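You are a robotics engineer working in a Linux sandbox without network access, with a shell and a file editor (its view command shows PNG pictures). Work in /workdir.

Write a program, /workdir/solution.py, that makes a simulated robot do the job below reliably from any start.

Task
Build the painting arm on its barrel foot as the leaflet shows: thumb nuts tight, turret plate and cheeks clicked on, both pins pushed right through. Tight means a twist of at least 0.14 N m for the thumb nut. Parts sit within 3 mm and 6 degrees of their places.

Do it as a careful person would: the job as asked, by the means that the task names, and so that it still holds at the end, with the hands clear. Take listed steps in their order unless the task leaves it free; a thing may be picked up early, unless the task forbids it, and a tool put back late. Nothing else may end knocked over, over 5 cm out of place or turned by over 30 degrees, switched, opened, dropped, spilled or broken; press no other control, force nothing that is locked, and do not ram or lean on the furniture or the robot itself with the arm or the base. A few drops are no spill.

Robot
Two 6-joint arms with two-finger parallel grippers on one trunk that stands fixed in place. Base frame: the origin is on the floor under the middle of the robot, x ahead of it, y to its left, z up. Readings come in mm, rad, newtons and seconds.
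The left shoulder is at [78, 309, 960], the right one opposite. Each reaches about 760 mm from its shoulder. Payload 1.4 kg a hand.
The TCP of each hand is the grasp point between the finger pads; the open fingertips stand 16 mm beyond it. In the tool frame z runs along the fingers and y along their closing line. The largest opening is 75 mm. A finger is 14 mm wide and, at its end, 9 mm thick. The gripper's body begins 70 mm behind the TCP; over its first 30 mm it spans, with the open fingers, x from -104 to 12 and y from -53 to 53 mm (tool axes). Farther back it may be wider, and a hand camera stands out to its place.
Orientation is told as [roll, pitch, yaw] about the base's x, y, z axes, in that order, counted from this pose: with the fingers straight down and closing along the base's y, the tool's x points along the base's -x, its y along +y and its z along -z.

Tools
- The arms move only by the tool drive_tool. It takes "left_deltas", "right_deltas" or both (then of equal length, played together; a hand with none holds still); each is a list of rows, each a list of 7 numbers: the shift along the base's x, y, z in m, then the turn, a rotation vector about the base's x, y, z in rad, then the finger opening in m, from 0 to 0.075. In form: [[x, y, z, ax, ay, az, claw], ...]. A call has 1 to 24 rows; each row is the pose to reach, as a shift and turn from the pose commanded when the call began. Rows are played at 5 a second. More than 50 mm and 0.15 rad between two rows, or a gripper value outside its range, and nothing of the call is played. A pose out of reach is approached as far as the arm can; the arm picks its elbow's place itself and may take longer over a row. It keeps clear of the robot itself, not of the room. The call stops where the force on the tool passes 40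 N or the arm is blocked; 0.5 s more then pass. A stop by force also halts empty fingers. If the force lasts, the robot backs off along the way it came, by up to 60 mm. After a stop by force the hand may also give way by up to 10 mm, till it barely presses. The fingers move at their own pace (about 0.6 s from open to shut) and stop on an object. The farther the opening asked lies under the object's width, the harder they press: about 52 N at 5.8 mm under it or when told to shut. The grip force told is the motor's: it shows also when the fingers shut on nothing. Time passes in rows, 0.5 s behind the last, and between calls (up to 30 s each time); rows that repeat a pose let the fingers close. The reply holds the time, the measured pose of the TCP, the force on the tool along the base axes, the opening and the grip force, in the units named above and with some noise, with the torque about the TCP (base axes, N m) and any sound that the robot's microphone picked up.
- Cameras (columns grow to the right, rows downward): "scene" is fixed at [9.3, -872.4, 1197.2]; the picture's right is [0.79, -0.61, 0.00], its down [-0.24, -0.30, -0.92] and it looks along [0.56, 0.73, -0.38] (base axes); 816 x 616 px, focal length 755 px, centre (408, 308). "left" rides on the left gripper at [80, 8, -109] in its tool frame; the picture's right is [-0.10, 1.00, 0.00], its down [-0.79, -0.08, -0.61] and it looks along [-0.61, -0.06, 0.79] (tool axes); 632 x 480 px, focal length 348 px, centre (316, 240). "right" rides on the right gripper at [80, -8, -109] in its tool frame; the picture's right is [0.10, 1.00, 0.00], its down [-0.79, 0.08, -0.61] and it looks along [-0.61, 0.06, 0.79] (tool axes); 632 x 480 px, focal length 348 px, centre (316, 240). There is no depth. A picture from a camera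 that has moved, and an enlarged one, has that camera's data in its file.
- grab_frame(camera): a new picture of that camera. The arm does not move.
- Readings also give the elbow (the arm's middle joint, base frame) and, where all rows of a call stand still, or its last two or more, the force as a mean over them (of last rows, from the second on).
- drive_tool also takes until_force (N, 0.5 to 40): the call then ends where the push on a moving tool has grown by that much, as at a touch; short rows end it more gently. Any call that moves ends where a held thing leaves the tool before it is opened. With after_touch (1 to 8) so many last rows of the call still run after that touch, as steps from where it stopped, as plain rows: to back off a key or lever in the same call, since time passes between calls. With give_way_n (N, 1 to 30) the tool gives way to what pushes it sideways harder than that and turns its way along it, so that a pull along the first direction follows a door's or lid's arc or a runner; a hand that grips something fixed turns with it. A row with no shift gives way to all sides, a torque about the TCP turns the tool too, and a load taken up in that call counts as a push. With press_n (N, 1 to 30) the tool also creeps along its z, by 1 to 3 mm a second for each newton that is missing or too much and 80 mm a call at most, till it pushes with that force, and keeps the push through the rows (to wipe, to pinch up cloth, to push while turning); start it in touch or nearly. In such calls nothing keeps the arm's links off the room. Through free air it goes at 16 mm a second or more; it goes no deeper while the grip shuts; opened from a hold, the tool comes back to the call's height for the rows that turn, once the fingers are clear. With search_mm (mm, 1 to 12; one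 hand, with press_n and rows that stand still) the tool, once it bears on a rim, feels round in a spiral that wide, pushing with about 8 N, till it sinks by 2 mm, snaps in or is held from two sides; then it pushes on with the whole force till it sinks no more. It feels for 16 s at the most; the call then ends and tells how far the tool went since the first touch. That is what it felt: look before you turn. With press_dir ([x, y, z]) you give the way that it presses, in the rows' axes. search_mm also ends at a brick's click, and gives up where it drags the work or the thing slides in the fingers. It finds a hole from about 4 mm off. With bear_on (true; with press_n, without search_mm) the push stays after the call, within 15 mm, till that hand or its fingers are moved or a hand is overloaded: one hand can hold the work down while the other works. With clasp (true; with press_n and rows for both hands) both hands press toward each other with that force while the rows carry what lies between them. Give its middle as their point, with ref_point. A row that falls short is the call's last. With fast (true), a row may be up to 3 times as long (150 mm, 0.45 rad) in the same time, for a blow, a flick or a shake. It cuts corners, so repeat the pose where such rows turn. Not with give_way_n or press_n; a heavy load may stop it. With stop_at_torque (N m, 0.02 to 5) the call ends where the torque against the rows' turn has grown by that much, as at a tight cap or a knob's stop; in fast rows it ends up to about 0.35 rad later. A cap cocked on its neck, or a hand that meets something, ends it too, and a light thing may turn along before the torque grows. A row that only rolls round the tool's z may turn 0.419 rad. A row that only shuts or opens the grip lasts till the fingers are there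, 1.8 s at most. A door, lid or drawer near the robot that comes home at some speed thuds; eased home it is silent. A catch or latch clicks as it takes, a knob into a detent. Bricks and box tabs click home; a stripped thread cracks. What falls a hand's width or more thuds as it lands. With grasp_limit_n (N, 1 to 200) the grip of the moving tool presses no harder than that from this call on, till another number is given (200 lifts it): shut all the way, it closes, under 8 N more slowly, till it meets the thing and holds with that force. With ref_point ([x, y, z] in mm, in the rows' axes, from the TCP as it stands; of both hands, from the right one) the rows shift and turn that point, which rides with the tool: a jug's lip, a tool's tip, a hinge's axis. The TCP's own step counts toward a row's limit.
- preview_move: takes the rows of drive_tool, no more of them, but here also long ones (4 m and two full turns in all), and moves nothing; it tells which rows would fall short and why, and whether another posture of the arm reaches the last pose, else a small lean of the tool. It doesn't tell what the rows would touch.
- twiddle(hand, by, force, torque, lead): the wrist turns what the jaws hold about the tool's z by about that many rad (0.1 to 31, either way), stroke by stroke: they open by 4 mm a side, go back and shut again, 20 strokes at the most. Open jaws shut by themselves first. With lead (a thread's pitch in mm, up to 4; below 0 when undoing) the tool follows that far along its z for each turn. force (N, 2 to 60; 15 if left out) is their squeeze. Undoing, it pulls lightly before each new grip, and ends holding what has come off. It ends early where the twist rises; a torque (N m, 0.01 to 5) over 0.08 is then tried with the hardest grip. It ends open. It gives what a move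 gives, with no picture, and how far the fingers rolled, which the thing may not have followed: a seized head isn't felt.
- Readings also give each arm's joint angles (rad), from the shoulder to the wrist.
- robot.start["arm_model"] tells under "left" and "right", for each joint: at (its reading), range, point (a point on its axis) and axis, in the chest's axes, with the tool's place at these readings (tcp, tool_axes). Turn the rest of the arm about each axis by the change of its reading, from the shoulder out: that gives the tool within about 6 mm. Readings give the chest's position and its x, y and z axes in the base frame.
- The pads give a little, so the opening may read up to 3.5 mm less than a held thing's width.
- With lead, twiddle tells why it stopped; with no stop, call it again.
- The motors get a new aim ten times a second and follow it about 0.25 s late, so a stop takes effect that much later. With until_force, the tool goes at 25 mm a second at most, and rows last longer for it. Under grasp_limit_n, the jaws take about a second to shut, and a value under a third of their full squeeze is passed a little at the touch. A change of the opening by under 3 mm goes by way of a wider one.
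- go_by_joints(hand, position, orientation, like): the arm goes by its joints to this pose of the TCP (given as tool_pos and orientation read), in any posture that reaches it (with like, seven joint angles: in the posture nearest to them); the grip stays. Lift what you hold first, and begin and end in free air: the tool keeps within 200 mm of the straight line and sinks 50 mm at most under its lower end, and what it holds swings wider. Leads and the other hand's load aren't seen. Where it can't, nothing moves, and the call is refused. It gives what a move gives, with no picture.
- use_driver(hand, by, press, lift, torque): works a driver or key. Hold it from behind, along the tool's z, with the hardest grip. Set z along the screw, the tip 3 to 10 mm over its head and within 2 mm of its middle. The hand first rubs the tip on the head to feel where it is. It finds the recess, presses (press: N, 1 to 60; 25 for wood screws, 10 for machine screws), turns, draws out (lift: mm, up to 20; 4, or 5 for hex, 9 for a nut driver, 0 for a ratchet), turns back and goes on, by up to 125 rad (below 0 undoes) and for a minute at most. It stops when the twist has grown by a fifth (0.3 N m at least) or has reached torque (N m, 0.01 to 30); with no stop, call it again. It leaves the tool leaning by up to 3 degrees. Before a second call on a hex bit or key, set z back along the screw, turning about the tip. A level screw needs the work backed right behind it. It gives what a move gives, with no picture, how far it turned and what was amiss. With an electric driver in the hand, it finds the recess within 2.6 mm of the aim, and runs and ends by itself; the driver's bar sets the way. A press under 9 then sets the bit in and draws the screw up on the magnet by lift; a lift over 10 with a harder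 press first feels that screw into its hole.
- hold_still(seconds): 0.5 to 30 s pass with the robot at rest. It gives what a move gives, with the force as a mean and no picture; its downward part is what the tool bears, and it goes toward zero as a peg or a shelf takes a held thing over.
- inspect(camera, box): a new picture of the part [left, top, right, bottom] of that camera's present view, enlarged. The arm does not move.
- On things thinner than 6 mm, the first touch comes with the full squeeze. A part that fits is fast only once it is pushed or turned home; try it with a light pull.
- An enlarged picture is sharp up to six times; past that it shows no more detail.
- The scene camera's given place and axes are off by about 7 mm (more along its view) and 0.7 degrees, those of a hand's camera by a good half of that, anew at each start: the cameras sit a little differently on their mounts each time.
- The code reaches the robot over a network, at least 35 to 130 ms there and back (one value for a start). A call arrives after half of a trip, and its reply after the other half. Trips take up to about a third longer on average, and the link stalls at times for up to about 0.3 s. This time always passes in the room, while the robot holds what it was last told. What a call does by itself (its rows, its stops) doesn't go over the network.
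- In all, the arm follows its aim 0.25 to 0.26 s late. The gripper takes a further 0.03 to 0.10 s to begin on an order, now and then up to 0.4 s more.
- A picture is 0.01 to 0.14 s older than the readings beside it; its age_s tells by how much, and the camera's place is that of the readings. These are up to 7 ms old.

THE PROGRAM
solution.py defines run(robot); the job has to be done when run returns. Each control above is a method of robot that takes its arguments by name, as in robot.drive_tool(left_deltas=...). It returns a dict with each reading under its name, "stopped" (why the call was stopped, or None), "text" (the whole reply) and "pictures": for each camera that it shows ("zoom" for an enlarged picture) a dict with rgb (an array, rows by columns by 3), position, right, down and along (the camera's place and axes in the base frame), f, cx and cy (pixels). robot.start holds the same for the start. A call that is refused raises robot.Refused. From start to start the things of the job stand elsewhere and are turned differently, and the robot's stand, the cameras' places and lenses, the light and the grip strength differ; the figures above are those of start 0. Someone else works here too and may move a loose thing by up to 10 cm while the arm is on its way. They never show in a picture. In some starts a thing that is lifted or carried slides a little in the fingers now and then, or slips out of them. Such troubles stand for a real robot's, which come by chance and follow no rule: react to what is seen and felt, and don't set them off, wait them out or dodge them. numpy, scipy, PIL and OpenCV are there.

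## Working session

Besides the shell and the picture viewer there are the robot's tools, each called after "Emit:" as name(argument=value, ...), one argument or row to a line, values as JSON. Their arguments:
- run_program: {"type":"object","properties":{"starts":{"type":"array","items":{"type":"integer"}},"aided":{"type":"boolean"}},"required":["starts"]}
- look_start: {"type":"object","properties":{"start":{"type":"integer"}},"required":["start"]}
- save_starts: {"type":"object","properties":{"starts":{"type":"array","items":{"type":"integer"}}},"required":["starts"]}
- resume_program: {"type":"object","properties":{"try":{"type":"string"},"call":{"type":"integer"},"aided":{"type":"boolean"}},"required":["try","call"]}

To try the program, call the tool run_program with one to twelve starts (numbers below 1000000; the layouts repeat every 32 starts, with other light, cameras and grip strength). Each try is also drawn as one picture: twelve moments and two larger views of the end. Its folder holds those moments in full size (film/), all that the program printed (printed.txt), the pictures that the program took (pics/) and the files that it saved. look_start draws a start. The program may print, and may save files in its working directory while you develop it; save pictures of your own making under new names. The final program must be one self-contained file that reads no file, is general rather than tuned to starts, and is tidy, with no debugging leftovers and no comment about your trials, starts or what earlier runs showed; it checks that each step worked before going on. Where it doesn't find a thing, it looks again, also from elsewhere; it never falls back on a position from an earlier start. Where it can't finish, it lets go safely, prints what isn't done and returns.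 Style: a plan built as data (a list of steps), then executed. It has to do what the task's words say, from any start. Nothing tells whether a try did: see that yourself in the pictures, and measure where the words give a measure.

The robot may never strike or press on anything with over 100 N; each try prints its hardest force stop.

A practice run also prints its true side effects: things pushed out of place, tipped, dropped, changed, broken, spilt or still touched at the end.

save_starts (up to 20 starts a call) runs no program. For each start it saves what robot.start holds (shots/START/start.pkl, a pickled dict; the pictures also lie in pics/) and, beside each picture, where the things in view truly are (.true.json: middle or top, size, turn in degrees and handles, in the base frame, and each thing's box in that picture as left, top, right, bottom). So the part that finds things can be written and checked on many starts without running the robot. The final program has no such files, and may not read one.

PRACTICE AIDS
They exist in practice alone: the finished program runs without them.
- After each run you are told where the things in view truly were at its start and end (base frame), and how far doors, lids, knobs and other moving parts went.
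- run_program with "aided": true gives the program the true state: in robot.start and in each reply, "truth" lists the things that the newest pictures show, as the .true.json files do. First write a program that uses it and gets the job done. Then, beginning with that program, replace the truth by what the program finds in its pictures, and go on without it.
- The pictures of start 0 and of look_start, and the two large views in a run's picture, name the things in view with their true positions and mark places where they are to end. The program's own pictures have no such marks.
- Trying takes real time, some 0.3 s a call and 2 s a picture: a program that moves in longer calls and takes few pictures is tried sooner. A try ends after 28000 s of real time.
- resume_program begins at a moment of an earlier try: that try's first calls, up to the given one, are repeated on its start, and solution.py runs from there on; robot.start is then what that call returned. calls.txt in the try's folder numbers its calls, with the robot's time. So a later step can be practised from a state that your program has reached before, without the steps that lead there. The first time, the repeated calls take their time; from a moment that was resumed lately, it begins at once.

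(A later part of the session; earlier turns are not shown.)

```bash
cd /workdir && cat src/50_grasp.py src/55_plan.py
```

```text
# ---------------------------------------------------------------- choosing grasps

PUT_DOWN_COST = 3.0


@dataclass
class Grasps:
    """Ways to take hold of a part: tool poses in its frame by [variant, family], with a width and a cost each."""
    tools: np.ndarray
    widths: np.ndarray
    costs: np.ndarray


@functools.cache
def grasps_of(kind, fine=False):
    """The proper grasps of a part; if fine, in small steps and with the makeshift ones."""
    found, points = [], kind.shape.cover(2.5)
    for (point, axis, width, cost), side, turn, (depth, extra) in itertools.product(
            [grip for grip in kind.grips if fine or grip[3] < MAKESHIFT], (1, -1),
            np.arange(0, 360, 3 if fine else 10) * DEG, ((7, 0), (11, 0.15), (13.5, 0.5))):
        z = rot(axis * turn) @ (EX if axis[2] else EZ)
        T = pose(point - depth * z, np.column_stack([np.cross(side * axis, z), side * axis, z]))
        x, y, z = put(inv(T), points).T
        under_finger = (x < 8.5) & np.any([(z < end + 1.5) & (x > back - 1.5) for end, back, _ in FINGER_STEPS], 0)
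        if not ((under_finger & (np.abs(y) > width / 2 + 0.8)) | (z < np.where(x < 16, -58, -95))).any():
            found.append((T, width, cost + extra))
    tools, widths, costs = (np.array(column) for column in zip(*found))
    return Grasps(np.array(kind.variants)[:, None] @ tools, widths, costs)


def rough_grasps(kind, T):
    """Grasps of the part at T that may be askew, for the fingers to square it as they close.

    Returns them in the mat's frame, with the gaps they need as their widths, and (square grasp, width) for each.
    """
    fine, own, found = grasps_of(kind, True), Room([(kind.shape, T)]), []
    square = (T @ fine.tools).reshape(-1, 4, 4)
    widths, costs = (np.tile(column, len(fine.tools)) for column in (fine.widths, fine.costs))
    alike = np.round(square[:, :3] * (6, 6, 25, 0.7)).reshape(len(square), -1)
    index = np.unique(alike + 0.0, axis=0, return_index=True)[1]
    index = index[square[index, 2, 2] < -0.2]
    square, widths, costs = square[index], widths[index], costs[index]
    line, pads = square[:, :3, 1], square[:, :3, 3] + 9 * square[:, :3, 2]
    levelling = np.arcsin(line[:, 2:].clip(-1, 1)) * unit(np.cross(EZ, line))
    for yaw, share in itertools.product(vec(0, 12, -12, 24, -24) * DEG, (0, 0.5, 1)):
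        R = rz(yaw) @ Rotation.from_rotvec(share * levelling).as_matrix()
        tools = square.copy()
        tools[:, :3, :3], tools[:, :3, 3] = R @ square[:, :3, :3], pads - 9 * (R @ square[:, :3, 2:3])[..., 0]
        skew = np.hypot(yaw, share * norm(levelling, axis=1))
        gaps = np.minimum(widths + 36 * np.sin(skew), WIDEST - 8)
        ok = (skew < 29 * DEG) & ((share == 0) | (norm(levelling, axis=1) > 8 * DEG))
        askew = ok & (skew > 0)
        ok[askew] = own.takes_hand(tools[askew], gaps[askew] + 6, (0, 0, 0))
        found.append((tools[ok], gaps[ok], (costs + 5 * skew)[ok], square[ok], widths[ok]))
    tools, gaps, costs, square, widths = (np.concatenate(column) for column in zip(*found))
    return Grasps(tools[None], gaps, costs), list(zip(inv(T) @ square, widths))


def pokes_at(point, way):
    """The ways to set the shut fingertips 4 mm short of a point, so as to push it along the way."""
    tip, found = box(-7, 7, -8.5, 8.5, 6, 16.3), []
    for yaw, pitch, roll in itertools.product(*(np.arange(*r) * DEG for r in ((0, 360, 15), (0, 80, 10), (0, 360, 30)))):
        R = rz(yaw) @ ry(-pitch) @ rz(roll - yaw) @ DOWN
        corners = tip @ R.T
        foremost = corners[corners @ way > (corners @ way).max() - 2.5]
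        if len(foremost) > 1 and (pitch or not yaw):
            found.append(pose(point - 4 * way - foremost.mean(0), R))
    return Grasps(np.array([found]), np.full(len(found), -8.0), np.zeros(len(found)))


def flat_tops(kind, T):
    """Up to three points on top of a lying part that a fingertip can bear on, with their cost."""
    top, points = Room([(kind.shape, T)]), put(T, kind.shape.cover(2.5))
    around = top.headroom(points[:, None] + layer(circle(0, 0, 4, 8), 0), 0) + MARGINS[0]
    points, found = points[(np.abs(around) < 3).all(1)], []
    while len(points) and len(found) < 3:
        away = norm((points - put(T, kind.middle))[:, :2], axis=1)
        found.append((points[away.argmin()], away.min() / 40))
        points = points[norm(points - found[-1][0], axis=1) > 25]
    return found


@dataclass
class Move:
    """A hold on a part, and what it is for: to fit it, to put it down at 'rest', to tow it or to drag it to 'rest'.

    The part is first taken to be turned by 'relabel', which leaves it looking the same. The hand goes to 'grasp'
    with its fingers over 'gap' apart; as they close to 'width', the part settles into the hold 'square'.
    """
    purpose: str
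    arm: Arm
    cost: float
    grasp: np.ndarray
    gap: float
    square: np.ndarray | None = None
    width: float = 0.0
    relabel: np.ndarray = field(default_factory=pose)
    rest: np.ndarray | None = None


@dataclass
class Stopover:
    """A pose to put a part down in, the costs of its holds by [arm, family], and the cost of lying so."""
    T: np.ndarray
    holds: np.ndarray
    cost: float
    exact: np.ndarray | None = None


class Holds:
    """Rates the holds on a part in a room. Shunned are tool poses that have failed."""

    def __init__(self, room, arms, kind, grasps=None, shunned=()):
        self.room, self.arms, self.kind, self.shunned = room, arms, kind, shunned
        self.grasps = grasps or grasps_of(kind)

    def at(self, T, way=-EZ, stroke=20.0, among=True, rough=False):
        """The cost of each [arm, variant, family] hold on the part at T, where it comes in along the way."""
        tools = T @ self.grasps.tools
        costs = np.full((len(self.arms), *tools.shape[:2]), np.inf)
        for arm, out, allowed in zip(self.arms, costs, np.broadcast_to(among, costs.shape)):
            index = np.nonzero(allowed & (tools[..., 2, 2] < 0.1))
            at, widths = tools[index], self.grasps.widths[index[1]]
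            q = arm.rough_joints(np.array([at, shifted(at, -(stroke + 12) * way), backed(at, 35)]))
            spare = np.minimum(leeway(q), q[..., 2] - 0.35).min(0)
            wrist = put(inv(arm.chest), at[:, :3, 3] - 170 * at[:, :3, 2])
            ok = (spare > 0.08) & (arm.side * wrist[:, 1] < 170)
            ok[ok] = off_the_trunk(inv(arm.base()) @ at[ok])
            checks = [(at, 8, True)] + ([] if rough else [(at, 8, False), (at, 0, False), (backed(at, 20), 8, False),
                                                          (shifted(at, -stroke * way), 0, False)])
            for poses, extra, hull_only in checks:
                ok[ok] = self.room.takes_hand(poses[ok], (widths[ok] + extra).clip(0), TIGHT, hull_only)
            cost = np.arccos((at[:, :3, 2] @ way).clip(-1, 1)) + 4 * (0.3 - spare).clip(0) + 0.1 * np.abs(q[0, :, 5])
            cost[ok] += 0.5 * ~self.room.takes_hand(at[ok], widths[ok] + 14, ROOMY, rough)
            for T_failed in self.shunned:
                alike = (at[:, :3, :3] * T_failed[:3, :3]).sum((1, 2)) > 2.85
                cost += 1.5 * (alike & (norm(at[:, :3, 3] - T_failed[:3, 3], axis=1) < 20))
            out[index] = np.where(ok, cost, np.inf)
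        return costs

    def alike(self, grasp):
        """Which [variant, family] grasps differ little from this one."""
        return np.abs((self.grasps.tools - grasp)[..., :3, :] * (50, 50, 50, 1)).max((2, 3)) < 11

    def distinct(self, costs, most):
        """The cheapest (arm, variant, family) entries whose holds differ clearly."""
        costs = costs.copy()
        for _ in range(most):
            a, variant, family = np.unravel_index(costs.argmin(), costs.shape)
            if np.isfinite(costs.min()):
                costs[a, self.alike(self.grasps.tools[variant, family])[:costs.shape[1]]] = np.inf
                yield a, variant, family

    def spots(self):
        """Some open places on the mat."""
        cell = MAP_CELLS[1]
        bare = np.abs(self.room.heights(1) - MARGINS[1]) < 0.1
        space = cv2.distanceTransform(bare.astype(np.uint8), cv2.DIST_L2, 5) * cell
        for _ in range(6):
            i, j = np.unravel_index(space.argmax(), space.shape)
            yield np.r_[MAP_LOW + vec(i, j) * cell, 0]
            cv2.circle(space, (int(j), int(i)), int(80 / cell), 0, -1)

    def stopovers(self):
        """Poses in which the part can be put down, their holds rated roughly."""
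        found, spots, flat = [], list(self.spots()), Room([])
        for rest, lean in self.kind.rests:
            rest = shifted(rest, -put(rest, self.kind.shape.centre) * (1, 1, 0))
            tools = shifted(rest @ self.grasps.tools, TABLE * EZ)
            among = flat.takes_hand(tools.reshape(-1, 4, 4), np.tile(self.grasps.widths + 8, len(tools)), TIGHT, True)
            for spot, yaw in itertools.product(spots, np.arange(0, 359 / self.kind.symmetry(rest), 30) * DEG):
                T = pose(spot, rz(yaw)) @ rest
                shadow = put(T, self.kind.shape.cover(5)) * (1, 1, 0)
                clear, spacious = (np.abs(self.room.headroom(shadow, k) + MARGINS[k]).max() < 0.1 for k in (2, 3))
                if clear and among.any():
                    costs = self.at(T, among=among.reshape(tools.shape[:2]), rough=True)
                    found.append(Stopover(T, costs.min(1), PUT_DOWN_COST + 0.15 / lean + 0.7 * (not spacious)))
        return found

    def sweeps(self, nut):
        """(arm, first grasp, angle) for turning the nut about its axis, the best first."""
        costs = self.at(nut, stroke=8) + self.grasps.costs
        worst, options = costs, []
        for steps in range(1, 9):
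            worst = np.maximum(worst, np.roll(costs, steps, 1))
            options += [(worst[index] + 6 / steps, index, steps) for index in self.distinct(worst, 4)]
        return [(self.arms[a], self.grasps.tools[variant, family], steps * 2 * np.pi / costs.shape[1])
                for _, (a, variant, family), steps in sorted(options)]


class Planner(Holds):
    """Finds how to bring a part to a step's goal, by way of put-downs on the mat where one grasp won't do."""

    def __init__(self, room, arms, step, goal, shunned=()):
        super().__init__(room, arms, step.kind, None, shunned)
        self.step, self.goal = step, goal
        self.places = np.min([self.at(shifted(goal, -slack * step.way), step.way, step.stroke - slack) + 0.4 * k
                              for k, slack in enumerate(step.slacks)], 0)

    def outlook(self):
        """The cost still to come for each [arm, family] hold, and for each stopover."""
        to_go, values = self.places.min(1), []
        for _ in range(4):
            values = [stop.cost + (stop.holds + self.grasps.costs + to_go).min() for stop in self.stopovers]
            to_go = np.min([to_go] + [stop.holds + value for stop, value in zip(self.stopovers, values)], 0)
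        return to_go, values

    def value(self, picks):
        """The cost of the whole way to the goal, given the costs of the first holds."""
        picks = picks.min(1) + self.grasps.costs
        direct = (picks + self.places.min(1)).min()
        return direct if direct < PUT_DOWN_COST + 1.5 else (picks + self.outlook()[0]).min()

    def ways_on(self, picks):
        """The best stopovers to go to with these picks, rated exactly, and the cost from each on."""
        while True:
            values = self.outlook()[1]
            totals = [(picks.min(1) + stop.holds).min() + value for stop, value in zip(self.stopovers, values)]
            best = [(self.stopovers[k], values[k]) for k in np.argsort(totals)[:min(6, np.isfinite(totals).sum())]]
            unsure = [stop for stop, _ in best if stop.exact is None]
            if not unsure:
                return best
            for stop in unsure:
                stop.exact = self.at(stop.T)
                stop.holds = stop.exact.min(1)

    def moves(self, T, picks, direct=True):
        """The first moves of the plans that lead from T to the goal, the best first."""
        picks = picks + self.grasps.costs
        moves = self.pairs(picks, self.places, None, 12) if direct else []
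        yield from (move for move in moves if move.cost < PUT_DOWN_COST + 1.5 and self.deliverable(move))
        moves = [move for move in moves if move.cost >= PUT_DOWN_COST + 1.5]
        self.stopovers = [stop for stop in self.stopovers if pieces(T, stop.T, 25) > 1]
        for stop, value in self.ways_on(picks):
            moves += self.pairs(picks, stop.exact + value, stop.T, 3)
        yield from filter(self.deliverable, sorted(moves, key=lambda move: move.cost))

    def pairs(self, picks, places, rest, most):
        """The cheapest pairs of a pick and a place with the same hold."""
        variants, moves = self.kind.variants, []
        for a, _, family in self.distinct((picks.min(1) + places.min(1))[:, None], most):
            costs = picks[a, :, family, None] + places[a, :, family] + 0.4 * (1 - np.eye(len(variants)))
            i, j = np.unravel_index(costs.argmin(), costs.shape)
            hold = self.grasps.tools[j, family], self.grasps.widths[family]
            moves.append(Move("fit" if rest is None else "put down", self.arms[a], costs[i, j], *hold, *hold,
                              variants[i] @ inv(variants[j]), rest))
        return sorted(moves, key=lambda move: move.cost)

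    def deliverable(self, move):
        """Whether the arm can bring the part to where the move sets it down."""
        step, load = self.step, Part(self.kind, self.goal, None, inv(move.grasp))
        above = shifted(self.goal, -(step.stroke + 12) * step.way) if move.rest is None else shifted(move.rest, 15 * EZ)
        passable = self.room.passable(move.arm, above @ move.grasp, move.width, load)
        if move.rest is None and not passable:
            self.places[self.arms.index(move.arm), self.alike(move.grasp)] = np.inf
        return passable


class Fetcher(Holds):
    """Finds how to get a part out of a place where no proper grasp fits."""

    def __init__(self, room, arms, kind, T, shunned=()):
        grasps, self.squares = rough_grasps(kind, T)
        super().__init__(room, arms, kind, grasps, shunned)
        self.T, self.points = T, put(T, kind.shape.cover(5))
        self.others = Room([body for body in room.bodies if body[0] is not MAT and body[0] is not LEAFLET])

    def bumps(self, points, room, level, lift):
        """Whether the part would come nearer to anything at these points than it is now, and than the margin."""
        now, then = (room.headroom(p + lift * EZ, level).min() for p in (self.points, points))
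        return then < min(now, 0) - 1

    def tows(self, way, far):
        """Moves that lift the part out with a rough grasp, the best first."""
        costs = self.at(pose(), way, far) + self.grasps.costs
        for a, _, k in self.distinct(costs, 20):
            tool, (square, width) = self.grasps.tools[0, k], self.squares[k]
            if not self.bumps(put(tool @ inv(square), self.kind.shape.cover(5)), self.others, 1, 20):
                yield Move("tow", self.arms[a], costs[a, 0, k], inv(self.T) @ tool, self.grasps.widths[k], square, width)

    def slides(self):
        """The shifts that the part has room for and that make it easier to get, with their cost."""
        def distance(points):
            return min(norm((points.mean(0) - arm.shoulder())[:2]) for arm in self.arms)

        for way in layer(circle(0, 0, 1, 16), 0):
            for far in range(10, 330, 10):
                moved = self.points + far * way
                if self.bumps(moved, self.room, 0, 2) or self.bumps(moved, self.others, 2, 8) or moved[:, 0].min() < TABLE_EDGE + 15:
                    break
                if far in (20, 50, 80, 120, 160, 210, 260, 320):
                    costs = self.at(pose(far * way), rough=True) + self.grasps.costs
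                    if np.isfinite(costs).any():
                        yield costs.min() - 0.6 * np.log(np.isfinite(costs).sum()) + far / 100, min(far, 160) * way
                    elif 500 < distance(moved) < distance(self.points) - 12:
                        yield distance(moved) / 20, min(far, 160) * way

    def drags(self):
        """Moves that drag the part along under a fingertip, the best first."""
        moves, with_part = [], Room(self.room.bodies + [(self.kind.shape, self.T)])
        slides = sorted(self.slides(), key=lambda slide: slide[0])[:12]
        for point, extra in flat_tops(self.kind, self.T):
            pokes = pokes_at(point, -EZ)
            starts = Holds(with_part, self.arms, self.kind, pokes, self.shunned).at(pose())
            tips = Holds(self.room, self.arms, self.kind, pokes)
            for ease, shift in slides:
                costs = starts
                for share in np.linspace(1, 0, int(norm(shift) / 25) + 2)[:-1]:
                    costs = np.maximum(costs, tips.at(pose(share * shift - 4 * EZ), among=np.isfinite(costs)))
                moves += [Move("drag", self.arms[a], ease + extra + costs[a, 0, k], inv(self.T) @ pokes.tools[0, k], 0,
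                               rest=shifted(self.T, shift)) for a, _, k in tips.distinct(costs, 2)]
        return sorted(moves, key=lambda move: move.cost)


# ---------------------------------------------------------------- the plan

@dataclass
class Step:
    """One part to fit. Its place is given in the frame of the earlier step's part that takes it."""
    name: str
    kind: Kind
    on: str
    place: tuple
    stroke: float                 # how far it goes in
    home: tuple | None = None     # its holder on the mat, if it has one
    way: np.ndarray = field(default_factory=lambda: -EZ)
    nose: tuple = (0, 0, 0)       # the point that goes in first
    back: tuple | None = None     # where a fingertip may push it home
    slacks: tuple = (0,)          # how far short of its place it may be let go
    finish: str = "seat"          # seat, screw, click or push


PLAN = [
    Step("battery", BATTERY, "barrel", (0, -33.6, 12), 34, back=(0, 0, 48.3), slacks=(0, 5, 10)),
    Step("base servo", SERVO, "barrel", (0, 0, 18), 28, nose=(0, 10, 0), back=(0, 0, 59.8), slacks=(0, 5, 12)),
    Step("far spacer", SPACER, "barrel", (42, 0, 46), 30, slacks=(0, 6, 12)),
    Step("near spacer", SPACER, "barrel", (-42, 0, 46), 30, slacks=(0, 6, 12)),
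    Step("bridge plate", BRIDGE, "barrel", (0, 0, 58), 20, home=(-35, 125, 8), slacks=(0, 3)),
    Step("far thumb nut", NUT, "barrel", (42, 0, 63), 13, slacks=(5.5,), finish="screw"),
    Step("near thumb nut", NUT, "barrel", (-42, 0, 63), 13, slacks=(5.5,), finish="screw"),
    Step("bearing ring", RING, "base servo", (0, 0, 45), 15, home=(-30, 205, 8), slacks=(0, 2, 4)),
    Step("turret plate", TURRET, "base servo", (0, 0, 51), 9, home=(70, 180, 8), back=(0, 0, 9.9), finish="click"),
    Step("far cheek", CHEEK, "turret plate", (15.1, 24.5, 0), 10, home=(70, 280, 1), back=(0, 0, 53.9), finish="click"),
    Step("near cheek", CHEEK, "turret plate", (-15.1, 24.5, 0), 10, home=(-5, 280, 1), back=(0, 0, 53.9), finish="click"),
    Step("upper link", LINK, "turret plate", (0, 24.5, 3.8), 50, home=(80, -320, 0), back=(0, 0, 114)),
    Step("shoulder pin", SHOULDER_PIN, "upper link", (-18.1, 0, 38.2), 44, home=(-130, -130, 15), way=EX,
         nose=(44, 0, 0), back=(-12, 0, 0), slacks=(10, 18, 26), finish="push"),
    Step("forearm", FOREARM, "upper link", (0, 0, 100.2), 31, nose=(0, 0, -14)),
    Step("elbow pin", ELBOW_PIN, "upper link", (-11.9, 0, 100.2), 32, home=(-130, -190, 15), way=EX,
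         nose=(32, 0, 0), back=(-12, 0, 0), slacks=(6, 12, 18), finish="push"),
    Step("wrist block", BLOCK, "forearm", (0, -83.9, 2.1), 19.5, back=(0, 0, 21.8), slacks=(0, 5)),
    Step("wrist servo", WRIST_SERVO, "wrist block", (0, 18, 9.9), 12, back=(5.55, 0, 29.9), slacks=(0, 3, 6)),
    Step("brush", BRUSH, "wrist block", (0, -18, 21.8), 68, home=(-80, -310, 70), nose=(0, 0, -68),
         back=(0, 0, 21.9), slacks=(3, 12, 25)),
]
```

```bash
cd /workdir && cat src/60_bench.py src/65_scout.py
```

```text
# ---------------------------------------------------------------- the bench: what is known, moves and looks

SIGHT = vec(-np.sin(20 * DEG), 0, np.cos(20 * DEG))
STIFFNESS = 1.7    # N for each mm that the command lies beyond a touch


class Trouble(Exception):
    """Something did not go as planned."""


class Bench:
    def __init__(self, robot):
        self.robot, self.arms, self.casts = robot, [], {}
        self.scene = self.furniture = None
        self.fitted = {"barrel": Part(BARREL, pose(), spread(0.2, 0.1))}
        self.parts, self.lost, self.shunned = [self.fitted["barrel"]], [], []

    def call(self, tool, **arguments):
        reply = getattr(self.robot, tool)(**arguments)
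        for arm in self.arms:
            if arm.hand + "_joint angles" in reply:
                arm.take(reply)
        self.follow_loads()
        return reply

    def follow_loads(self):
        for arm in self.arms:
            if arm.load:
                arm.load.T = arm.tool() @ arm.load.in_hand

    def lose(self, part):
        log("LOST", name_of(part.kind), part.T)  # DEV
        self.parts.remove(part)
        self.lost.append(part)
        self.fitted = {name: other for name, other in self.fitted.items() if other is not part}

    def loose(self):
        return [p for p in self.parts if p not in self.fitted.values() and all(p is not arm.load for arm in self.arms)]

    def bodies(self, but=None):
        return [(MAT, pose()), (STANDS, pose()), *[(p.shape, p.T) for p in self.parts if p is not but]]

    def landmarks(self):
        return [(MAT, pose()), (BARREL.shape, self.fitted["barrel"].T)]

    def room(self, but=None):
        return Room(self.bodies(but) + self.furniture)

    # ---- moves

    def drive(self, arm, path, opening=None, dwell=0, **options):
        """Drives through the joint readings, a row each, dwells for some rows, and returns the last reply."""
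        arm.opening = arm.opening if opening is None else float(np.clip(opening, 0, WIDEST))
        poses = [limb_poses(arm.side, q)[3] for q in path]
        poses += [poses[-1] if poses else arm.aim] * dwell
        if not np.isfinite(poses).all():
            raise Trouble("the move would leave the arm's reach")
        while poses:
            moves = itertools.takewhile(lambda m: norm(m[3:]) < 2.4, (gap(arm.aim, T) for T in poses[:24]))
            rows = [[*(m[:3] / 1000).tolist(), *m[3:].tolist(), arm.opening / 1000] for m in moves]
            reply = self.call("drive_tool", **{arm.hand + "_deltas": rows}, **options)
            arm.aim, poses = poses[len(rows) - 1], poses[len(rows):]
            short = "out of reach" in reply["text"]
            if short or reply["stopped"] or "press_n" in options:
                arm.forget_aim()
                poses = []
            arm.synced = getattr(arm, "synced", 0) and not (reply["stopped"] or "press_n" in options)  # DEV
            self.check_load(arm, reply)
            if short:
                raise Trouble("the arm could not get there")
        return reply

    def check_load(self, arm, reply):
        part = arm.load
        if part:
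            part.clicked |= "snap" in reply.get("heard", "")
            if "left the tool" in (reply["stopped"] or "") or arm.width < arm.opening + 2:
                arm.load = None
                self.lose(part)
                raise Trouble("the part slipped out of the fingers")

    def through(self, arm, poses, **options):
        """Moves the tool through these poses, a row each."""
        path = np.array([arm.joints(T) for T in poses])
        if not leeway(path).min() > 0.02:
            raise Trouble("the move would leave the arm's reach")
        return self.drive(arm, path, dwell=0 if options else 2, **options)

    def straight(self, arm, goal, step=15.0, **options):
        start = arm.aimed()
        move, count = gap(start, goal), int(pieces(start, goal, step)) + 1
        return self.through(arm, [nudged(start, move * k / count) for k in range(1, count + 1)], **options)

    def glide(self, arm, goal, step=12.0):
        """A straight move through free air."""
        if self.straight(arm, goal, step)["stopped"]:
            raise Trouble("the arm was stopped")
        arm.check_aim()

    def grip(self, arm, opening):
        self.drive(arm, [], opening, 1)

    def press(self, arm, way, force, rows, path=(), **options):
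        """Lets the tool creep along the way till it pushes with that force, takes it along the path, and eases off."""
        ends = [limb_poses(arm.side, arm.joints(shifted(arm.aimed(), far * way)))[3][:3, 3] for far in (0, 10)]
        along = unit(ends[1] - ends[0])
        path = [joints_for(arm.side, arm.aim)] * rows + [arm.joints(T) for T in path]
        reply = self.drive(arm, path, press_n=force, press_dir=along.tolist(), **options)
        if not reply["stopped"]:
            arm.aim = shifted(arm.aim, along * np.clip(-arm.force @ along, 0, 25) / STIFFNESS)
            self.straight(arm, arm.tool(), 6)
            arm.aim_checks = 0
        return reply

    def travel(self, arm, goal, opening=None):
        """Moves the tool to the goal over the things on the table."""
        q, opening = arm.joints(goal), arm.width if arm.load or opening is None else min(opening, WIDEST)
        route = self.room(arm.load).route(arm, q, opening) if leeway(q) > 0.03 else None
        if route is None:
            raise Trouble("there is no free way for the arm")
        for via, opening in route:
            if self.drive(arm, joint_line(arm, arm.q, via, 26 if arm.load else 36)[1:], opening, 1)["stopped"]:
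                raise Trouble("the arm was stopped on its way")
            arm.check_aim()
        resync(self, arm)  # DEV

    def park(self, arm):
        goal = arm.tool(PARKED)
        if norm(gap(arm.tool(), goal)[:3]) > 60:
            self.travel(arm, goal)

    def take_up(self, arm):
        for other in self.arms:
            if other is not arm:
                self.park(other)

    def viewpoint(self, arm, focus, distance, roll=0.0):
        """A tool pose from which the hand's camera looks down on the focus past the fingers; None if there is none."""
        x, y, _ = focus - arm.shoulder()
        room = self.room(arm.load)
        for share, pitch in itertools.product((1, 0.5, 0), sorted(np.arange(-40, 61, 10) * DEG, key=abs)):
            R = rz(np.arctan2(y, x)) @ ry(-pitch) @ rz(share * roll) @ DOWN
            T = pose(focus - R @ (distance * SIGHT + arm.mount[:3, 3]), R)
            q = arm.joints(T)
            if (leeway(q) > 0.12 and 0.55 < q[2] < 2.0 and arm.side * put(inv(arm.chest), T[:3, 3])[1] < 100
                    and room.takes_path(arm, np.array([q]), WIDE, [WIDEST]) and room.passable(arm, T, WIDEST)):
                return T
        return None

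    # ---- looks

    def picture(self, camera, box=None):
        reply = self.call("inspect", camera=camera, box=box) if box else self.call("grab_frame", camera=camera)
        return reply["pictures"]["zoom" if box else camera]

    def blockers(self, camera):
        return [body for arm in self.arms for body in arm.bodies()[:3 if arm.hand == camera else None]]

    def view(self, picture, camera, T):
        view = View(picture, T, self.blockers(camera))
        view.cast = self.casts.get(camera)
        return view

    def enlarged(self, camera, wide, focus, size):
        """A closer view of that many mm around the focus."""
        half = np.clip(wide.f * size / wide.depth(focus) / wide.size[1], 1 / 6, 1) * wide.size / 2
        middle = wide.pixel(focus).clip(half, wide.size - half)
        return self.view(self.picture(camera, [*(middle - half).tolist(), *(middle + half).tolist()]), camera, wide.T)

    def scene_view(self, focus=None, size=0):
        if focus is None:
            return self.view(self.picture("scene"), "scene", self.scene.T)
        return self.enlarged("scene", self.scene, focus, size)

    def look(self, arm, *closer):
        """The hand camera's views, wide and of each (focus, size). The arm learns from them where it is."""
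        picture = self.picture(arm.hand)
        if pieces(picture_pose(picture), arm.read @ arm.told_mount, 0.5) > 1:
            self.call("hold_still", seconds=0.5)
            picture = self.picture(arm.hand)
        expected, cov = arm.camera()
        wide, bodies, prior = self.view(picture, arm.hand, expected), self.bodies(), 3 * cov + spread(0.5, 0.1)
        unsure = np.trace(levered(cov, wide.on_level(wide.middle * (1, 0.5)) - wide.eye)[:2, :2]) > 25
        if unsure and square_to_grid(wide):
            step_to_grid(wide)
            fit_camera([wide], spread(1.5, 0.4), bodies, self.landmarks()[:1])
            (best, shift), (second, _) = cell_scores(wide, self.landmarks(), 2)[:2]
            wide.T, prior, unsure = shifted(wide.T, shift), spread(1.5, 0.4), best < 1.25 * second
        fit = fit_camera([wide], prior, bodies, self.landmarks())
        log("look", arm.hand, unsure, fit.score, fit.support, gap(expected, wide.T), np.trace(cov[:3, :3]) ** 0.5)  # DEV
        if unsure or fit.score < 0.25 or fit.support < 12:
            wide.T = expected
        else:
            self.casts.setdefault(arm.hand, wide.cast)
            arm.learn(wide.T, 2 * fit.cov + spread(0.1, 0.03))
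            self.follow_loads()
            wide.blockers = self.blockers(arm.hand)
        return [wide, *(self.enlarged(arm.hand, wide, *c) for c in closer)]

    def watch(self, arm, focus, size):
        """Views of the focus by the hand's camera and the fixed one."""
        wide, close = self.look(arm, (focus, size))
        return [close, self.scene_view(focus, size), wide]

    def visit(self, arm, stations, distance, *closer):
        """The views from above each (focus, roll) that the arm can get to; it ends parked."""
        views = []
        self.take_up(arm)
        for focus, roll in stations:
            goal = self.viewpoint(arm, focus, distance, roll)
            if goal is not None:
                self.travel(arm, goal, WIDEST)
                views += self.look(arm, *closer)
        self.park(arm)
        return views

    def refit(self, part, views, *doubts, others=(), least=0.2):
        """Fits the part to the views, from its pose and the other poses with each doubt, and keeps a good fit."""
        sights = sights_of(views, self.bodies(part), part.centre, part.shape.radius * (2 if len(others) else 1) + 8)
        fits = [fit_shape(part.shape, T, part.cov + doubt, sights) for T in (part.T, *others) for doubt in doubts]
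        fit = max(fits, key=lambda f: f.score - 0.02 * min(fits.index(f), 2))
        log("refit", name_of(part.kind), [(f.score, gap(part.T, f.T)) for f in fits], fit.support, fit.doubt())  # DEV
        if fit.score < least:
            return False
        part.T, part.cov = fit.T, 2 * fit.cov
        return True


# ---------------------------------------------------------------- knowing where the parts are

SWEEP = ((-20, 130, 0), (-120, 130, 1.2), (-130, 330, 0), (-30, 300, -1.2), (110, 330, 0), (110, 100, 0))
CLOSER_SWEEP = ((-150, 40, 0.8), (-170, 200, -0.8), (-140, 400, 0.8), (0, 420, -0.8), (0, 220, 0.8), (150, 380, 0.8),
                (160, 200, -0.8), (150, 20, 0.8))


class Scout(Bench):
    def set_up(self):
        """Finds the mat, and places the cameras and the arms on it."""
        start = self.robot.start
        picture = start["pictures"]["scene"]
        T = find_mat(picture)
        if T is None:
            picture = self.picture("scene")
            T = find_mat(picture)
        if T is None:
            raise Trouble("the mat is not to be seen")
        told = picture_pose(picture)
        origin = np.r_[(told @ inv(T) + shifted(told, -T[:3, 3]))[:2, 3] / 2, MAT_HEIGHT]
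        chest = pose(start["chest position"] - origin)
        self.furniture = [(TRUNK, chest), (CLOTH, pose()), (LEAFLET, pose((190, 0, 0)))]
        for hand in SIDES:
            self.arms.append(arm := Arm(hand, chest, None))
            arm.take(start)
            arm.forget_aim()
            arm.told_mount = inv(arm.read) @ picture_pose(start["pictures"][hand])
            arm.mount = true_mount([View(start["pictures"][hand], arm.told_mount)], arm.told_mount)
        self.parts += [Part(s.kind, pose(s.home), spread((0.5, 0.5, 0.3), (0.3, 0.3, 1)), handled=True)
                       for s in PLAN if s.home]
        self.lost += sorted((Part(s.kind, None, None) for s in PLAN if not s.home), key=lambda p: -p.kind.bulk)
        for arm in self.arms:
            self.park(arm)
        self.scene = self.view(self.picture("scene"), "scene", T)
        views = [self.scene, self.scene_view(30 * EZ, 170), *self.scene_tiles()]
        fit_camera(views, spread(1.5, 0.15), self.bodies(), self.landmarks(), 4)
        self.casts["scene"] = self.scene.cast
        views += self.sweep(SWEEP, 330)
        self.furniture[0] = TRUNK, pose(np.mean([arm.base()[:3, 3] for arm in self.arms], 0))
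        self.find(views)
        self.review()

    def scene_tiles(self):
        return [self.scene_view(vec(x, y, 0), 260) for x in (-110, 90) for y in (-310, -40, 240)]

    def sweep(self, stations, distance):
        """Each hand's views of its half of the table."""
        return [view for arm in self.arms for view in self.visit(
            arm, [(vec(x, -20 - y * arm.side, 0), roll * arm.side) for x, y, roll in stations], distance)]

    def views_round(self, point):
        arms = sorted(self.arms, key=lambda arm: norm(arm.shoulder() - point))
        stations = [(point + (0, -50, 0), 1.2), (point + (50, 0, 0), 0), (point + (0, 50, 0), -1.2)]
        return [*self.visit(arms[0], stations, 280), *self.visit(arms[1], stations[1:2], 300), self.scene_view(point, 260)]

    def search(self):
        """Looks for the lost parts: round where they were last, then all over the table."""
        last_seen = [part.centre * (1, 1, 0) for part in self.lost if part.T is not None]
        views = []
        for more in (lambda: [view for point in last_seen for view in self.views_round(point)],
                     lambda: self.sweep(CLOSER_SWEEP, 270) + self.scene_tiles(), lambda: self.sweep(SWEEP, 330)):
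            views += more()
            self.find(views)
            if not self.lost:
                return
        raise Trouble("a part is not to be found")

    def find(self, views):
        """Looks in the views for each lost part."""
        if not views:
            return
        spots = blobs(views, self.bodies() + [(CLOTH, pose())], {part.kind.colour for part in self.lost})
        for part in list(self.lost):
            best = None
            if part.T is not None and self.refit(part, views, spread(1, 2), least=0.36):
                self.found(part)
                continue
            for spot in spots[part.kind.colour]:
                taken = any(p.shape.distance(put(inv(p.T), [spot]))[0] < 4 for p in self.parts)
                if not taken and not (best and best.score > 0.33):
                    fit = recognise(part.kind, spot, views, self.bodies())
                    log("find", name_of(part.kind), spot, fit and (fit.score, fit.support, fit.T))  # DEV
                    best = fit if fit and (not best or fit.score > best.score) else best
            if best and best.score > 0.27:
                part.T, part.cov = best.T, 4 * best.cov + lying_doubt(0.5, 1, best.tipped)
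                self.found(part)

    def found(self, part):
        log("FOUND", name_of(part.kind), part.T)  # DEV
        part.clarity = 0.0
        self.lost.remove(part)
        self.parts.append(part)
        foot = max(self.furniture[-1][1][0, 3], put(part.T, part.shape.hull)[:, 0].max() + 8)
        self.furniture[-1] = LEAFLET, pose(foot * EX)

    def likeness(self, part, view):
        """How well the view bears out the part's pose; None if it doesn't show enough of it."""
        sights = clearest([view], self.bodies(part), part.centre, part.shape.radius + 5)
        fit = sights and fit_shape(part.shape, part.T, part.cov + spread(0.4, 0.7), sights, 2, 120)
        return fit.score if fit and sum(len(p.J) for p in fit.probes) > 25 else None

    def review(self):
        """Checks with the fixed camera that the loose parts still lie where they did."""
        view = self.scene_view()
        for part in self.loose():
            clarity = self.likeness(part, view)
            if clarity is not None and clarity < 0.6 * part.clarity:
                close = self.likeness(part, self.scene_view(part.centre, 2 * part.shape.radius + 40))
                log("REVIEW", name_of(part.kind), part.clarity, clarity, close)  # DEV
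                if close is not None and close < min(0.27, 0.7 * part.clarity):
                    self.lose(part)
                part.clarity = clarity
            part.clarity = part.clarity or clarity or 0.0
```

```bash
cd /workdir && sed -n 1,290p src/70_build.py
```

```text
# ---------------------------------------------------------------- handling parts

class Handler(Scout):
    def examine(self, arm, part, *doubts):
        """Measures the part from where the hand is, and gives it up as lost if it isn't there."""
        views = self.watch(arm, part.centre, 2 * part.shape.radius + 25)
        seen = self.refit(part, views, *doubts)
        show("examine", views, [(part.shape, part.T)])  # DEV
        if not seen:
            self.lose(part)
            raise Trouble("the part is not where it should be")
        return views

    def refit_held(self, arm, views):
        """Measures the held part, which may have slid or swung between the pads."""
        part, tool = arm.load, arm.tool()
        pads = put(tool, 7 * EZ)
        slides = [levered(spread((s, 0.6, s), (1.5, 3 * s, 1.5), tool[:3, :3]), part.centre - pads) for s in (2, 5)]
        if part.settling is None:
            seen = self.refit(part, views, spread(0.4, 0.7), *slides, least=0.27)
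        else:
            others = [tool @ part.settling, halfway(part.T, tool @ part.settling)]
            seen = self.refit(part, views, spread(0.4, 0.7), slides[0] + spread(1, 4), others=others, least=0.27)
        swung = [nudged(part.T, np.r_[0, 0, 0, a * DEG * tool[:3, 1]], pads) for a in range(-105, 106, 15) if a]
        seen = seen or self.refit(part, views, slides[0] + spread(1, 2), others=swung)
        part.in_hand = inv(tool) @ part.T
        if not seen:
            raise Trouble("the part has shifted in the fingers")

    def approach(self, part, move):
        """How wide to open the fingers for the move, and the pose to look at the part from."""
        grasp, room = part.T @ move.relabel @ move.grasp, self.room(part)
        way_in = np.array([backed(grasp, back) for back in (0, 10, 20)])
        opening = move.gap and next((move.gap + extra for extra in (20, 14)
                                     if room.takes_hand(way_in, move.gap + extra + 2, TIGHT).all()), move.gap + 8)
        room = self.room()
        for back, height in ((60, 70), (45, 60), (35, 45), (35, 0)):
            T = backed(grasp, back)
            T = shifted(T, max(0, height - put(T, 16 * EZ)[2]) * EZ)
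            q = move.arm.joints(T)
            if leeway(q) > 0.06 and room.takes_path(move.arm, np.array([q]), ROOMY, [opening]):
                break
        return T, opening

    def draw_near(self, part, move):
        """Brings the hand before the part and measures it anew; returns the tool's pose for the move."""
        arm = move.arm
        self.take_up(arm)
        self.travel(arm, *self.approach(part, move))
        self.review()
        if self.lost:
            raise Trouble("a part has been moved")
        before = part.T
        views = self.examine(arm, part, spread(0.5, 1), spread((4, 4, 1), (2, 2, 8)))
        if len(part.kind.flips) > 1 and not part.handled:
            sights = sights_of(views, self.bodies(part), part.centre, part.shape.radius + 8)
            fits = [judged(part.kind, part.T @ flip, False, 1.2, sights, None, 2000) for flip in part.kind.flips]
            log("flips", [(f.score, f.evidence) for f in fits])  # DEV
            part.T = max(fits, key=lambda fit: fit.evidence * (1.15 if fit is fits[0] else 1)).T
        grasp = part.T @ move.relabel @ move.grasp
        if pieces(before, part.T, 20) > 3 or not self.room(part).takes_hand(
                shifted(grasp, 1.5 * EZ)[None], max(arm.opening - 3, 0), TIGHT)[0]:
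            raise Trouble("the part lies otherwise than it seemed to")
        part.T, part.handled = part.T @ move.relabel, True
        self.shunned.append(grasp)
        return grasp

    def pick(self, part, move, lift):
        arm, grasp = move.arm, self.draw_near(part, move)
        self.glide(arm, backed(grasp, 24))
        for _ in range(2):
            stopped = self.straight(arm, grasp, 5, until_force=15)["stopped"]
            log("at grasp", gap(arm.tool(), grasp), arm.force)  # DEV
            if norm(gap(arm.tool(), grasp)[:3]) < 1.7:
                break
            if not stopped:
                arm.aim_checks = 1
                arm.check_aim()
        opening = arm.opening
        if norm(gap(arm.tool(), grasp)[:3]) < 5:
            self.grip(arm, move.width - 7)
        log("closed", move.width, arm.width, gap(arm.tool(), grasp), arm.force)  # DEV
        if not move.width - 3.3 < arm.width < move.gap + (0.7 if move.gap == move.width else 6):
            self.grip(arm, opening)
            self.straight(arm, backed(arm.tool(), 35), 10)
            self.examine(arm, part, spread(0.5, 1), spread((4, 4, 1), (2, 2, 8)))
            raise Trouble("the fingers did not close on the part")
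        views = self.look(arm, (part.centre, 2 * part.shape.radius + 15))
        tool = arm.tool()
        held = nudged(pose(), gap(pose(), inv(tool) @ grasp) * (1, 0, 1, 0, 1, 0))
        part.T, part.cov = tool @ held @ inv(move.square), spread((0.6, 0.6, 0.6), (1, 1.5, 1), tool[:3, :3])
        if move.purpose == "tow":
            part.settling, askew = inv(tool) @ part.T, tool @ held @ inv(move.grasp)
            self.refit(part, views, spread(0, 0), spread(2, 4), others=[halfway(part.T, askew), askew])
        else:
            part.settling = None
            self.refit(part, views, spread(0, 0))
        show("closed", views, [(part.shape, part.T), *arm.bodies()[:2]])  # DEV
        arm.load, part.in_hand, part.stuck, part.clarity = part, inv(tool) @ part.T, False, 0.0
        if self.straight(arm, shifted(tool, lift), 10, until_force=25)["stopped"]:
            self.release(arm)
            raise Trouble("the part would not come free")
        self.shunned.pop()
        log("lifted", arm.width, gap(pose(), part.in_hand @ move.grasp))  # DEV

    def release(self, arm):
        part, arm.load = arm.load, None
        reply = self.drive(arm, [], arm.width + 9.5, 1)
        if part:
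            part.clicked |= "snap" in reply.get("heard", "")
        self.straight(arm, backed(arm.tool(), 35), 10)

    def put_down(self, arm, rest):
        part = arm.load
        self.travel(arm, shifted(rest, 15 * EZ) @ inv(part.in_hand))
        with contextlib.suppress(Trouble):
            self.refit_held(arm, self.watch(arm, part.centre, 2 * part.shape.radius + 25))
        self.glide(arm, shifted(rest, 5 * EZ) @ inv(part.in_hand))
        self.straight(arm, shifted(rest, -1.5 * EZ) @ inv(part.in_hand), 1.5)
        log("put down", gap(part.T, rest), arm.force)  # DEV
        self.release(arm)
        part.T, part.cov = rest, lying_doubt(1.5, 2, False)
        self.examine(arm, part, spread(0, 0), spread((4, 4, 1), (2, 2, 8)))

    def resting_place(self, arm):
        """Where on the mat the held part can be put down, in whatever way its hold allows; None if nowhere."""
        part, room = arm.load, self.room(arm.load)
        held = Grasps(np.array(part.kind.variants)[:, None] @ inv(part.in_hand), vec(arm.width), vec(0))
        holds = Holds(room, [arm], part.kind, held)
        rests = [stop.T @ part.kind.variants[costs.argmin()]
                 for stop in sorted(holds.stopovers, key=lambda stop: stop.holds.min() + stop.cost)[:20]
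                 for costs in [holds.at(stop.T)] if np.isfinite(costs.min())]
        lowest = np.r_[put(part.T, part.shape.hull), put(arm.tool(), FINGER_TIP.hull)][:, 2].min()
        rests += [shifted(part.T, spot - (*part.centre[:2], lowest - 3)) for spot in holds.spots()]
        return next((rest for rest in rests
                     if room.passable(arm, shifted(rest, 15 * EZ) @ inv(part.in_hand), arm.width, part)), None)

    def set_aside(self, arm):
        with contextlib.suppress(Trouble):
            self.refit_held(arm, self.watch(arm, arm.load.centre, 2 * arm.load.shape.radius + 25))
        rest = self.resting_place(arm)
        if rest is None:
            raise Trouble("there is no place to put the part down")
        self.put_down(arm, rest)

    def drag(self, part, move):
        """Drags the part along under the shut fingertips."""
        arm, shift = move.arm, gap(part.T, move.rest)[:3]
        start = self.draw_near(part, move)
        self.glide(arm, shifted(start, 6 * EZ))
        self.straight(arm, shifted(start, -5 * EZ), 3, until_force=8)
        path = [shifted(arm.aimed(), share * shift) for share in np.linspace(0, 1, 21)[1:]]
        self.press(arm, -EZ, 3, 4, path)
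        log("dragged", shift, gap(start, arm.tool()), arm.force)  # DEV
        part.T = shifted(part.T, gap(start, arm.tool())[:3] * (1, 1, 0))
        self.straight(arm, backed(shifted(arm.tool(), 20 * EZ), 25), 10)
        self.lose(part)
        self.search()


# ---------------------------------------------------------------- fitting parts

PITCH, RUNNING_GRIP, FULL_GRIP, TIGHT_TWIST = 1.0, 15, 200, 0.25


class Fitter(Handler):
    def goal(self, step):
        parent = self.fitted.get(step.on)
        return (parent.T if parent else self.goal(next(s for s in PLAN if s.name == step.on))) @ pose(step.place)

    def miss(self, part, step):
        """The shift and turn that would bring the part's nose, or that of a look-alike pose, to its place."""
        goal = self.goal(step) @ pose(step.nose)
        V = max(step.kind.variants, key=lambda V: ((part.T @ V)[:3, :3] * goal[:3, :3]).sum())
        return gap(part.T @ V @ pose(step.nose), goal)

    def short(self, part, step):
        return self.miss(part, step)[:3] @ step.way

    def aside(self, part, step):
        miss = self.miss(part, step)[:3]
        return miss - (miss @ step.way) * step.way

    def tilt(self, part, step):
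        turn = self.miss(part, step)[3:]
        return norm(np.cross(turn, step.way) if len(step.kind.variants) > 4 else turn)

    def engaged(self, part, step):
        return (norm(self.aside(part, step)) < 3.5 and self.tilt(part, step) < 10 * DEG
                and -3 < self.short(part, step) < step.stroke + 2)

    def on_rim(self, part, step):
        return self.short(part, step) > step.stroke - 3.5

    def tool_at(self, arm, step, short):
        """The tool's pose with the held part that far short of its place."""
        return shifted(self.goal(step), -short * step.way) @ inv(arm.load.in_hand)

    def sight(self, arm, step):
        """Measures the held part and the one that takes it."""
        part, parent = arm.load, self.fitted[step.on]
        mouth = put(shifted(self.goal(step), -step.stroke * step.way), step.nose)
        views = self.watch(arm, (mouth + part.centre) / 2, 2 * part.shape.radius + norm(mouth - part.centre) / 2 + 25)
        self.refit(parent, views, spread(0.2, 0.2), spread((1.5, 1.5, 0.5), 1.2))
        self.refit_held(arm, views)
        show("sight", views, [(part.shape, part.T), (parent.shape, parent.T)])  # DEV
        log("MISS", self.miss(part, step), arm.force)  # DEV

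    def line_up(self, arm, step):
        for _ in range(4):
            arm.aim_checks = min(arm.aim_checks, 1)
            self.glide(arm, self.tool_at(arm, step, step.stroke + 4))
            self.sight(arm, step)
            if norm(self.aside(arm.load, step)) < 1.0:
                break

    def depth(self, arm, step):
        """How far short of its place the hand has room to bring the part."""
        room = self.room(arm.load)
        for short in np.arange(step.slacks[0], step.slacks[-1] + 3.1):
            tool = self.tool_at(arm, step, short)
            if leeway(arm.joints(tool)) > 0.04 and all(room.takes_hand(tool[None], arm.width + extra, TIGHT)[0] for extra in (1, 7)):
                return short
        raise Trouble("the hand has no room with the part held so")

    def push(self, arm, step, depth):
        """Pushes the part in, slowly at the mouth, till it is that far short of its place or meets something."""
        part, end = arm.load, depth - (2 if depth == step.slacks[0] else 0.5)
        for _ in range(3):
            now = self.short(part, step)
            shorts = [*np.arange(now - 0.8, step.stroke - 3, -0.8), *np.arange(min(now, step.stroke) - 3, end, -3.5), end]
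            stopped = self.through(arm, [self.tool_at(arm, step, s) for s in shorts], until_force=8)["stopped"]
            log("pushed", self.miss(part, step), arm.force)  # DEV
            if self.short(part, step) < depth + 1.5 and not self.on_rim(part, step):
                return
            if not stopped or self.short(part, step) > now - 1.5 or -1 < step.stroke - self.short(part, step) < 3.5:
                break
        self.sight(arm, step)

    def wipe(self, arm, step):
        """Slides the part that bears on the rim across its hole, with a light push."""
        aside = self.aside(arm.load, step)
        middle = self.tool_at(arm, step, step.stroke - 3.5)
        self.through(arm, [shifted(middle, far * unit(aside))
                           for far in (*np.arange(-norm(aside), 2.6, 0.6), 1.5, 0.5, 0)])

    def insert(self, arm, step):
        part = arm.load
        self.travel(arm, self.tool_at(arm, step, step.stroke + 12))
        self.sight(arm, step)
        self.shunned.append(self.tool_at(arm, step, 0))
        for attempt in range(5):
            self.line_up(arm, step)
            depth = self.depth(arm, step)
            self.push(arm, step, depth)
            if self.on_rim(part, step):
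                if attempt % 2:
                    self.press(arm, step.way, 4, 10, search_mm=7)
                else:
                    self.wipe(arm, step)
                log("felt", attempt, self.miss(part, step), arm.force)  # DEV
                self.push(arm, step, depth)
            if not self.on_rim(part, step):
                if step.finish == "click" and not part.clicked:
                    self.press(arm, step.way, 12, 10)
                    self.sight(arm, step)
                if part.clicked or self.short(part, step) < step.slacks[-1] + 3.5:
                    return self.shunned.pop()
            out = step.stroke + 5 - self.short(part, step)
            if self.straight(arm, shifted(arm.tool(), -out * step.way), 5, until_force=25)["stopped"]:
                return None
            arm.aim_checks = 0
            arm.check_aim()
        raise Trouble("the part would not go in")

    def poke(self, part, step, beyond):
        """Pushes the part home with the shut fingertips, aiming that far beyond its place."""
        pokes, left, room = pokes_at(vec(*step.back), step.way), max(self.short(part, step), 0), self.room()
        holds = Holds(Room(self.bodies(part) + self.furniture + [(part.shape, self.goal(step))]), self.arms,
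                      part.kind, pokes, self.shunned)
        for a, _, k in holds.distinct(holds.at(self.goal(step), step.way, left + 5), 30):
            arm, poke = self.arms[a], pokes.tools[0, k]
            if room.passable(arm, shifted(self.goal(step) @ poke, -(left + 15) * step.way), 0):
                break
        else:
            raise Trouble("no fingertip can get at the part")
        log("poke", arm.hand, left, poke)  # DEV
        self.take_up(arm)
        self.travel(arm, shifted(self.goal(step) @ poke, -(left + 15) * step.way), 0)
        views = self.examine(arm, part, spread(0.5, 1))
```

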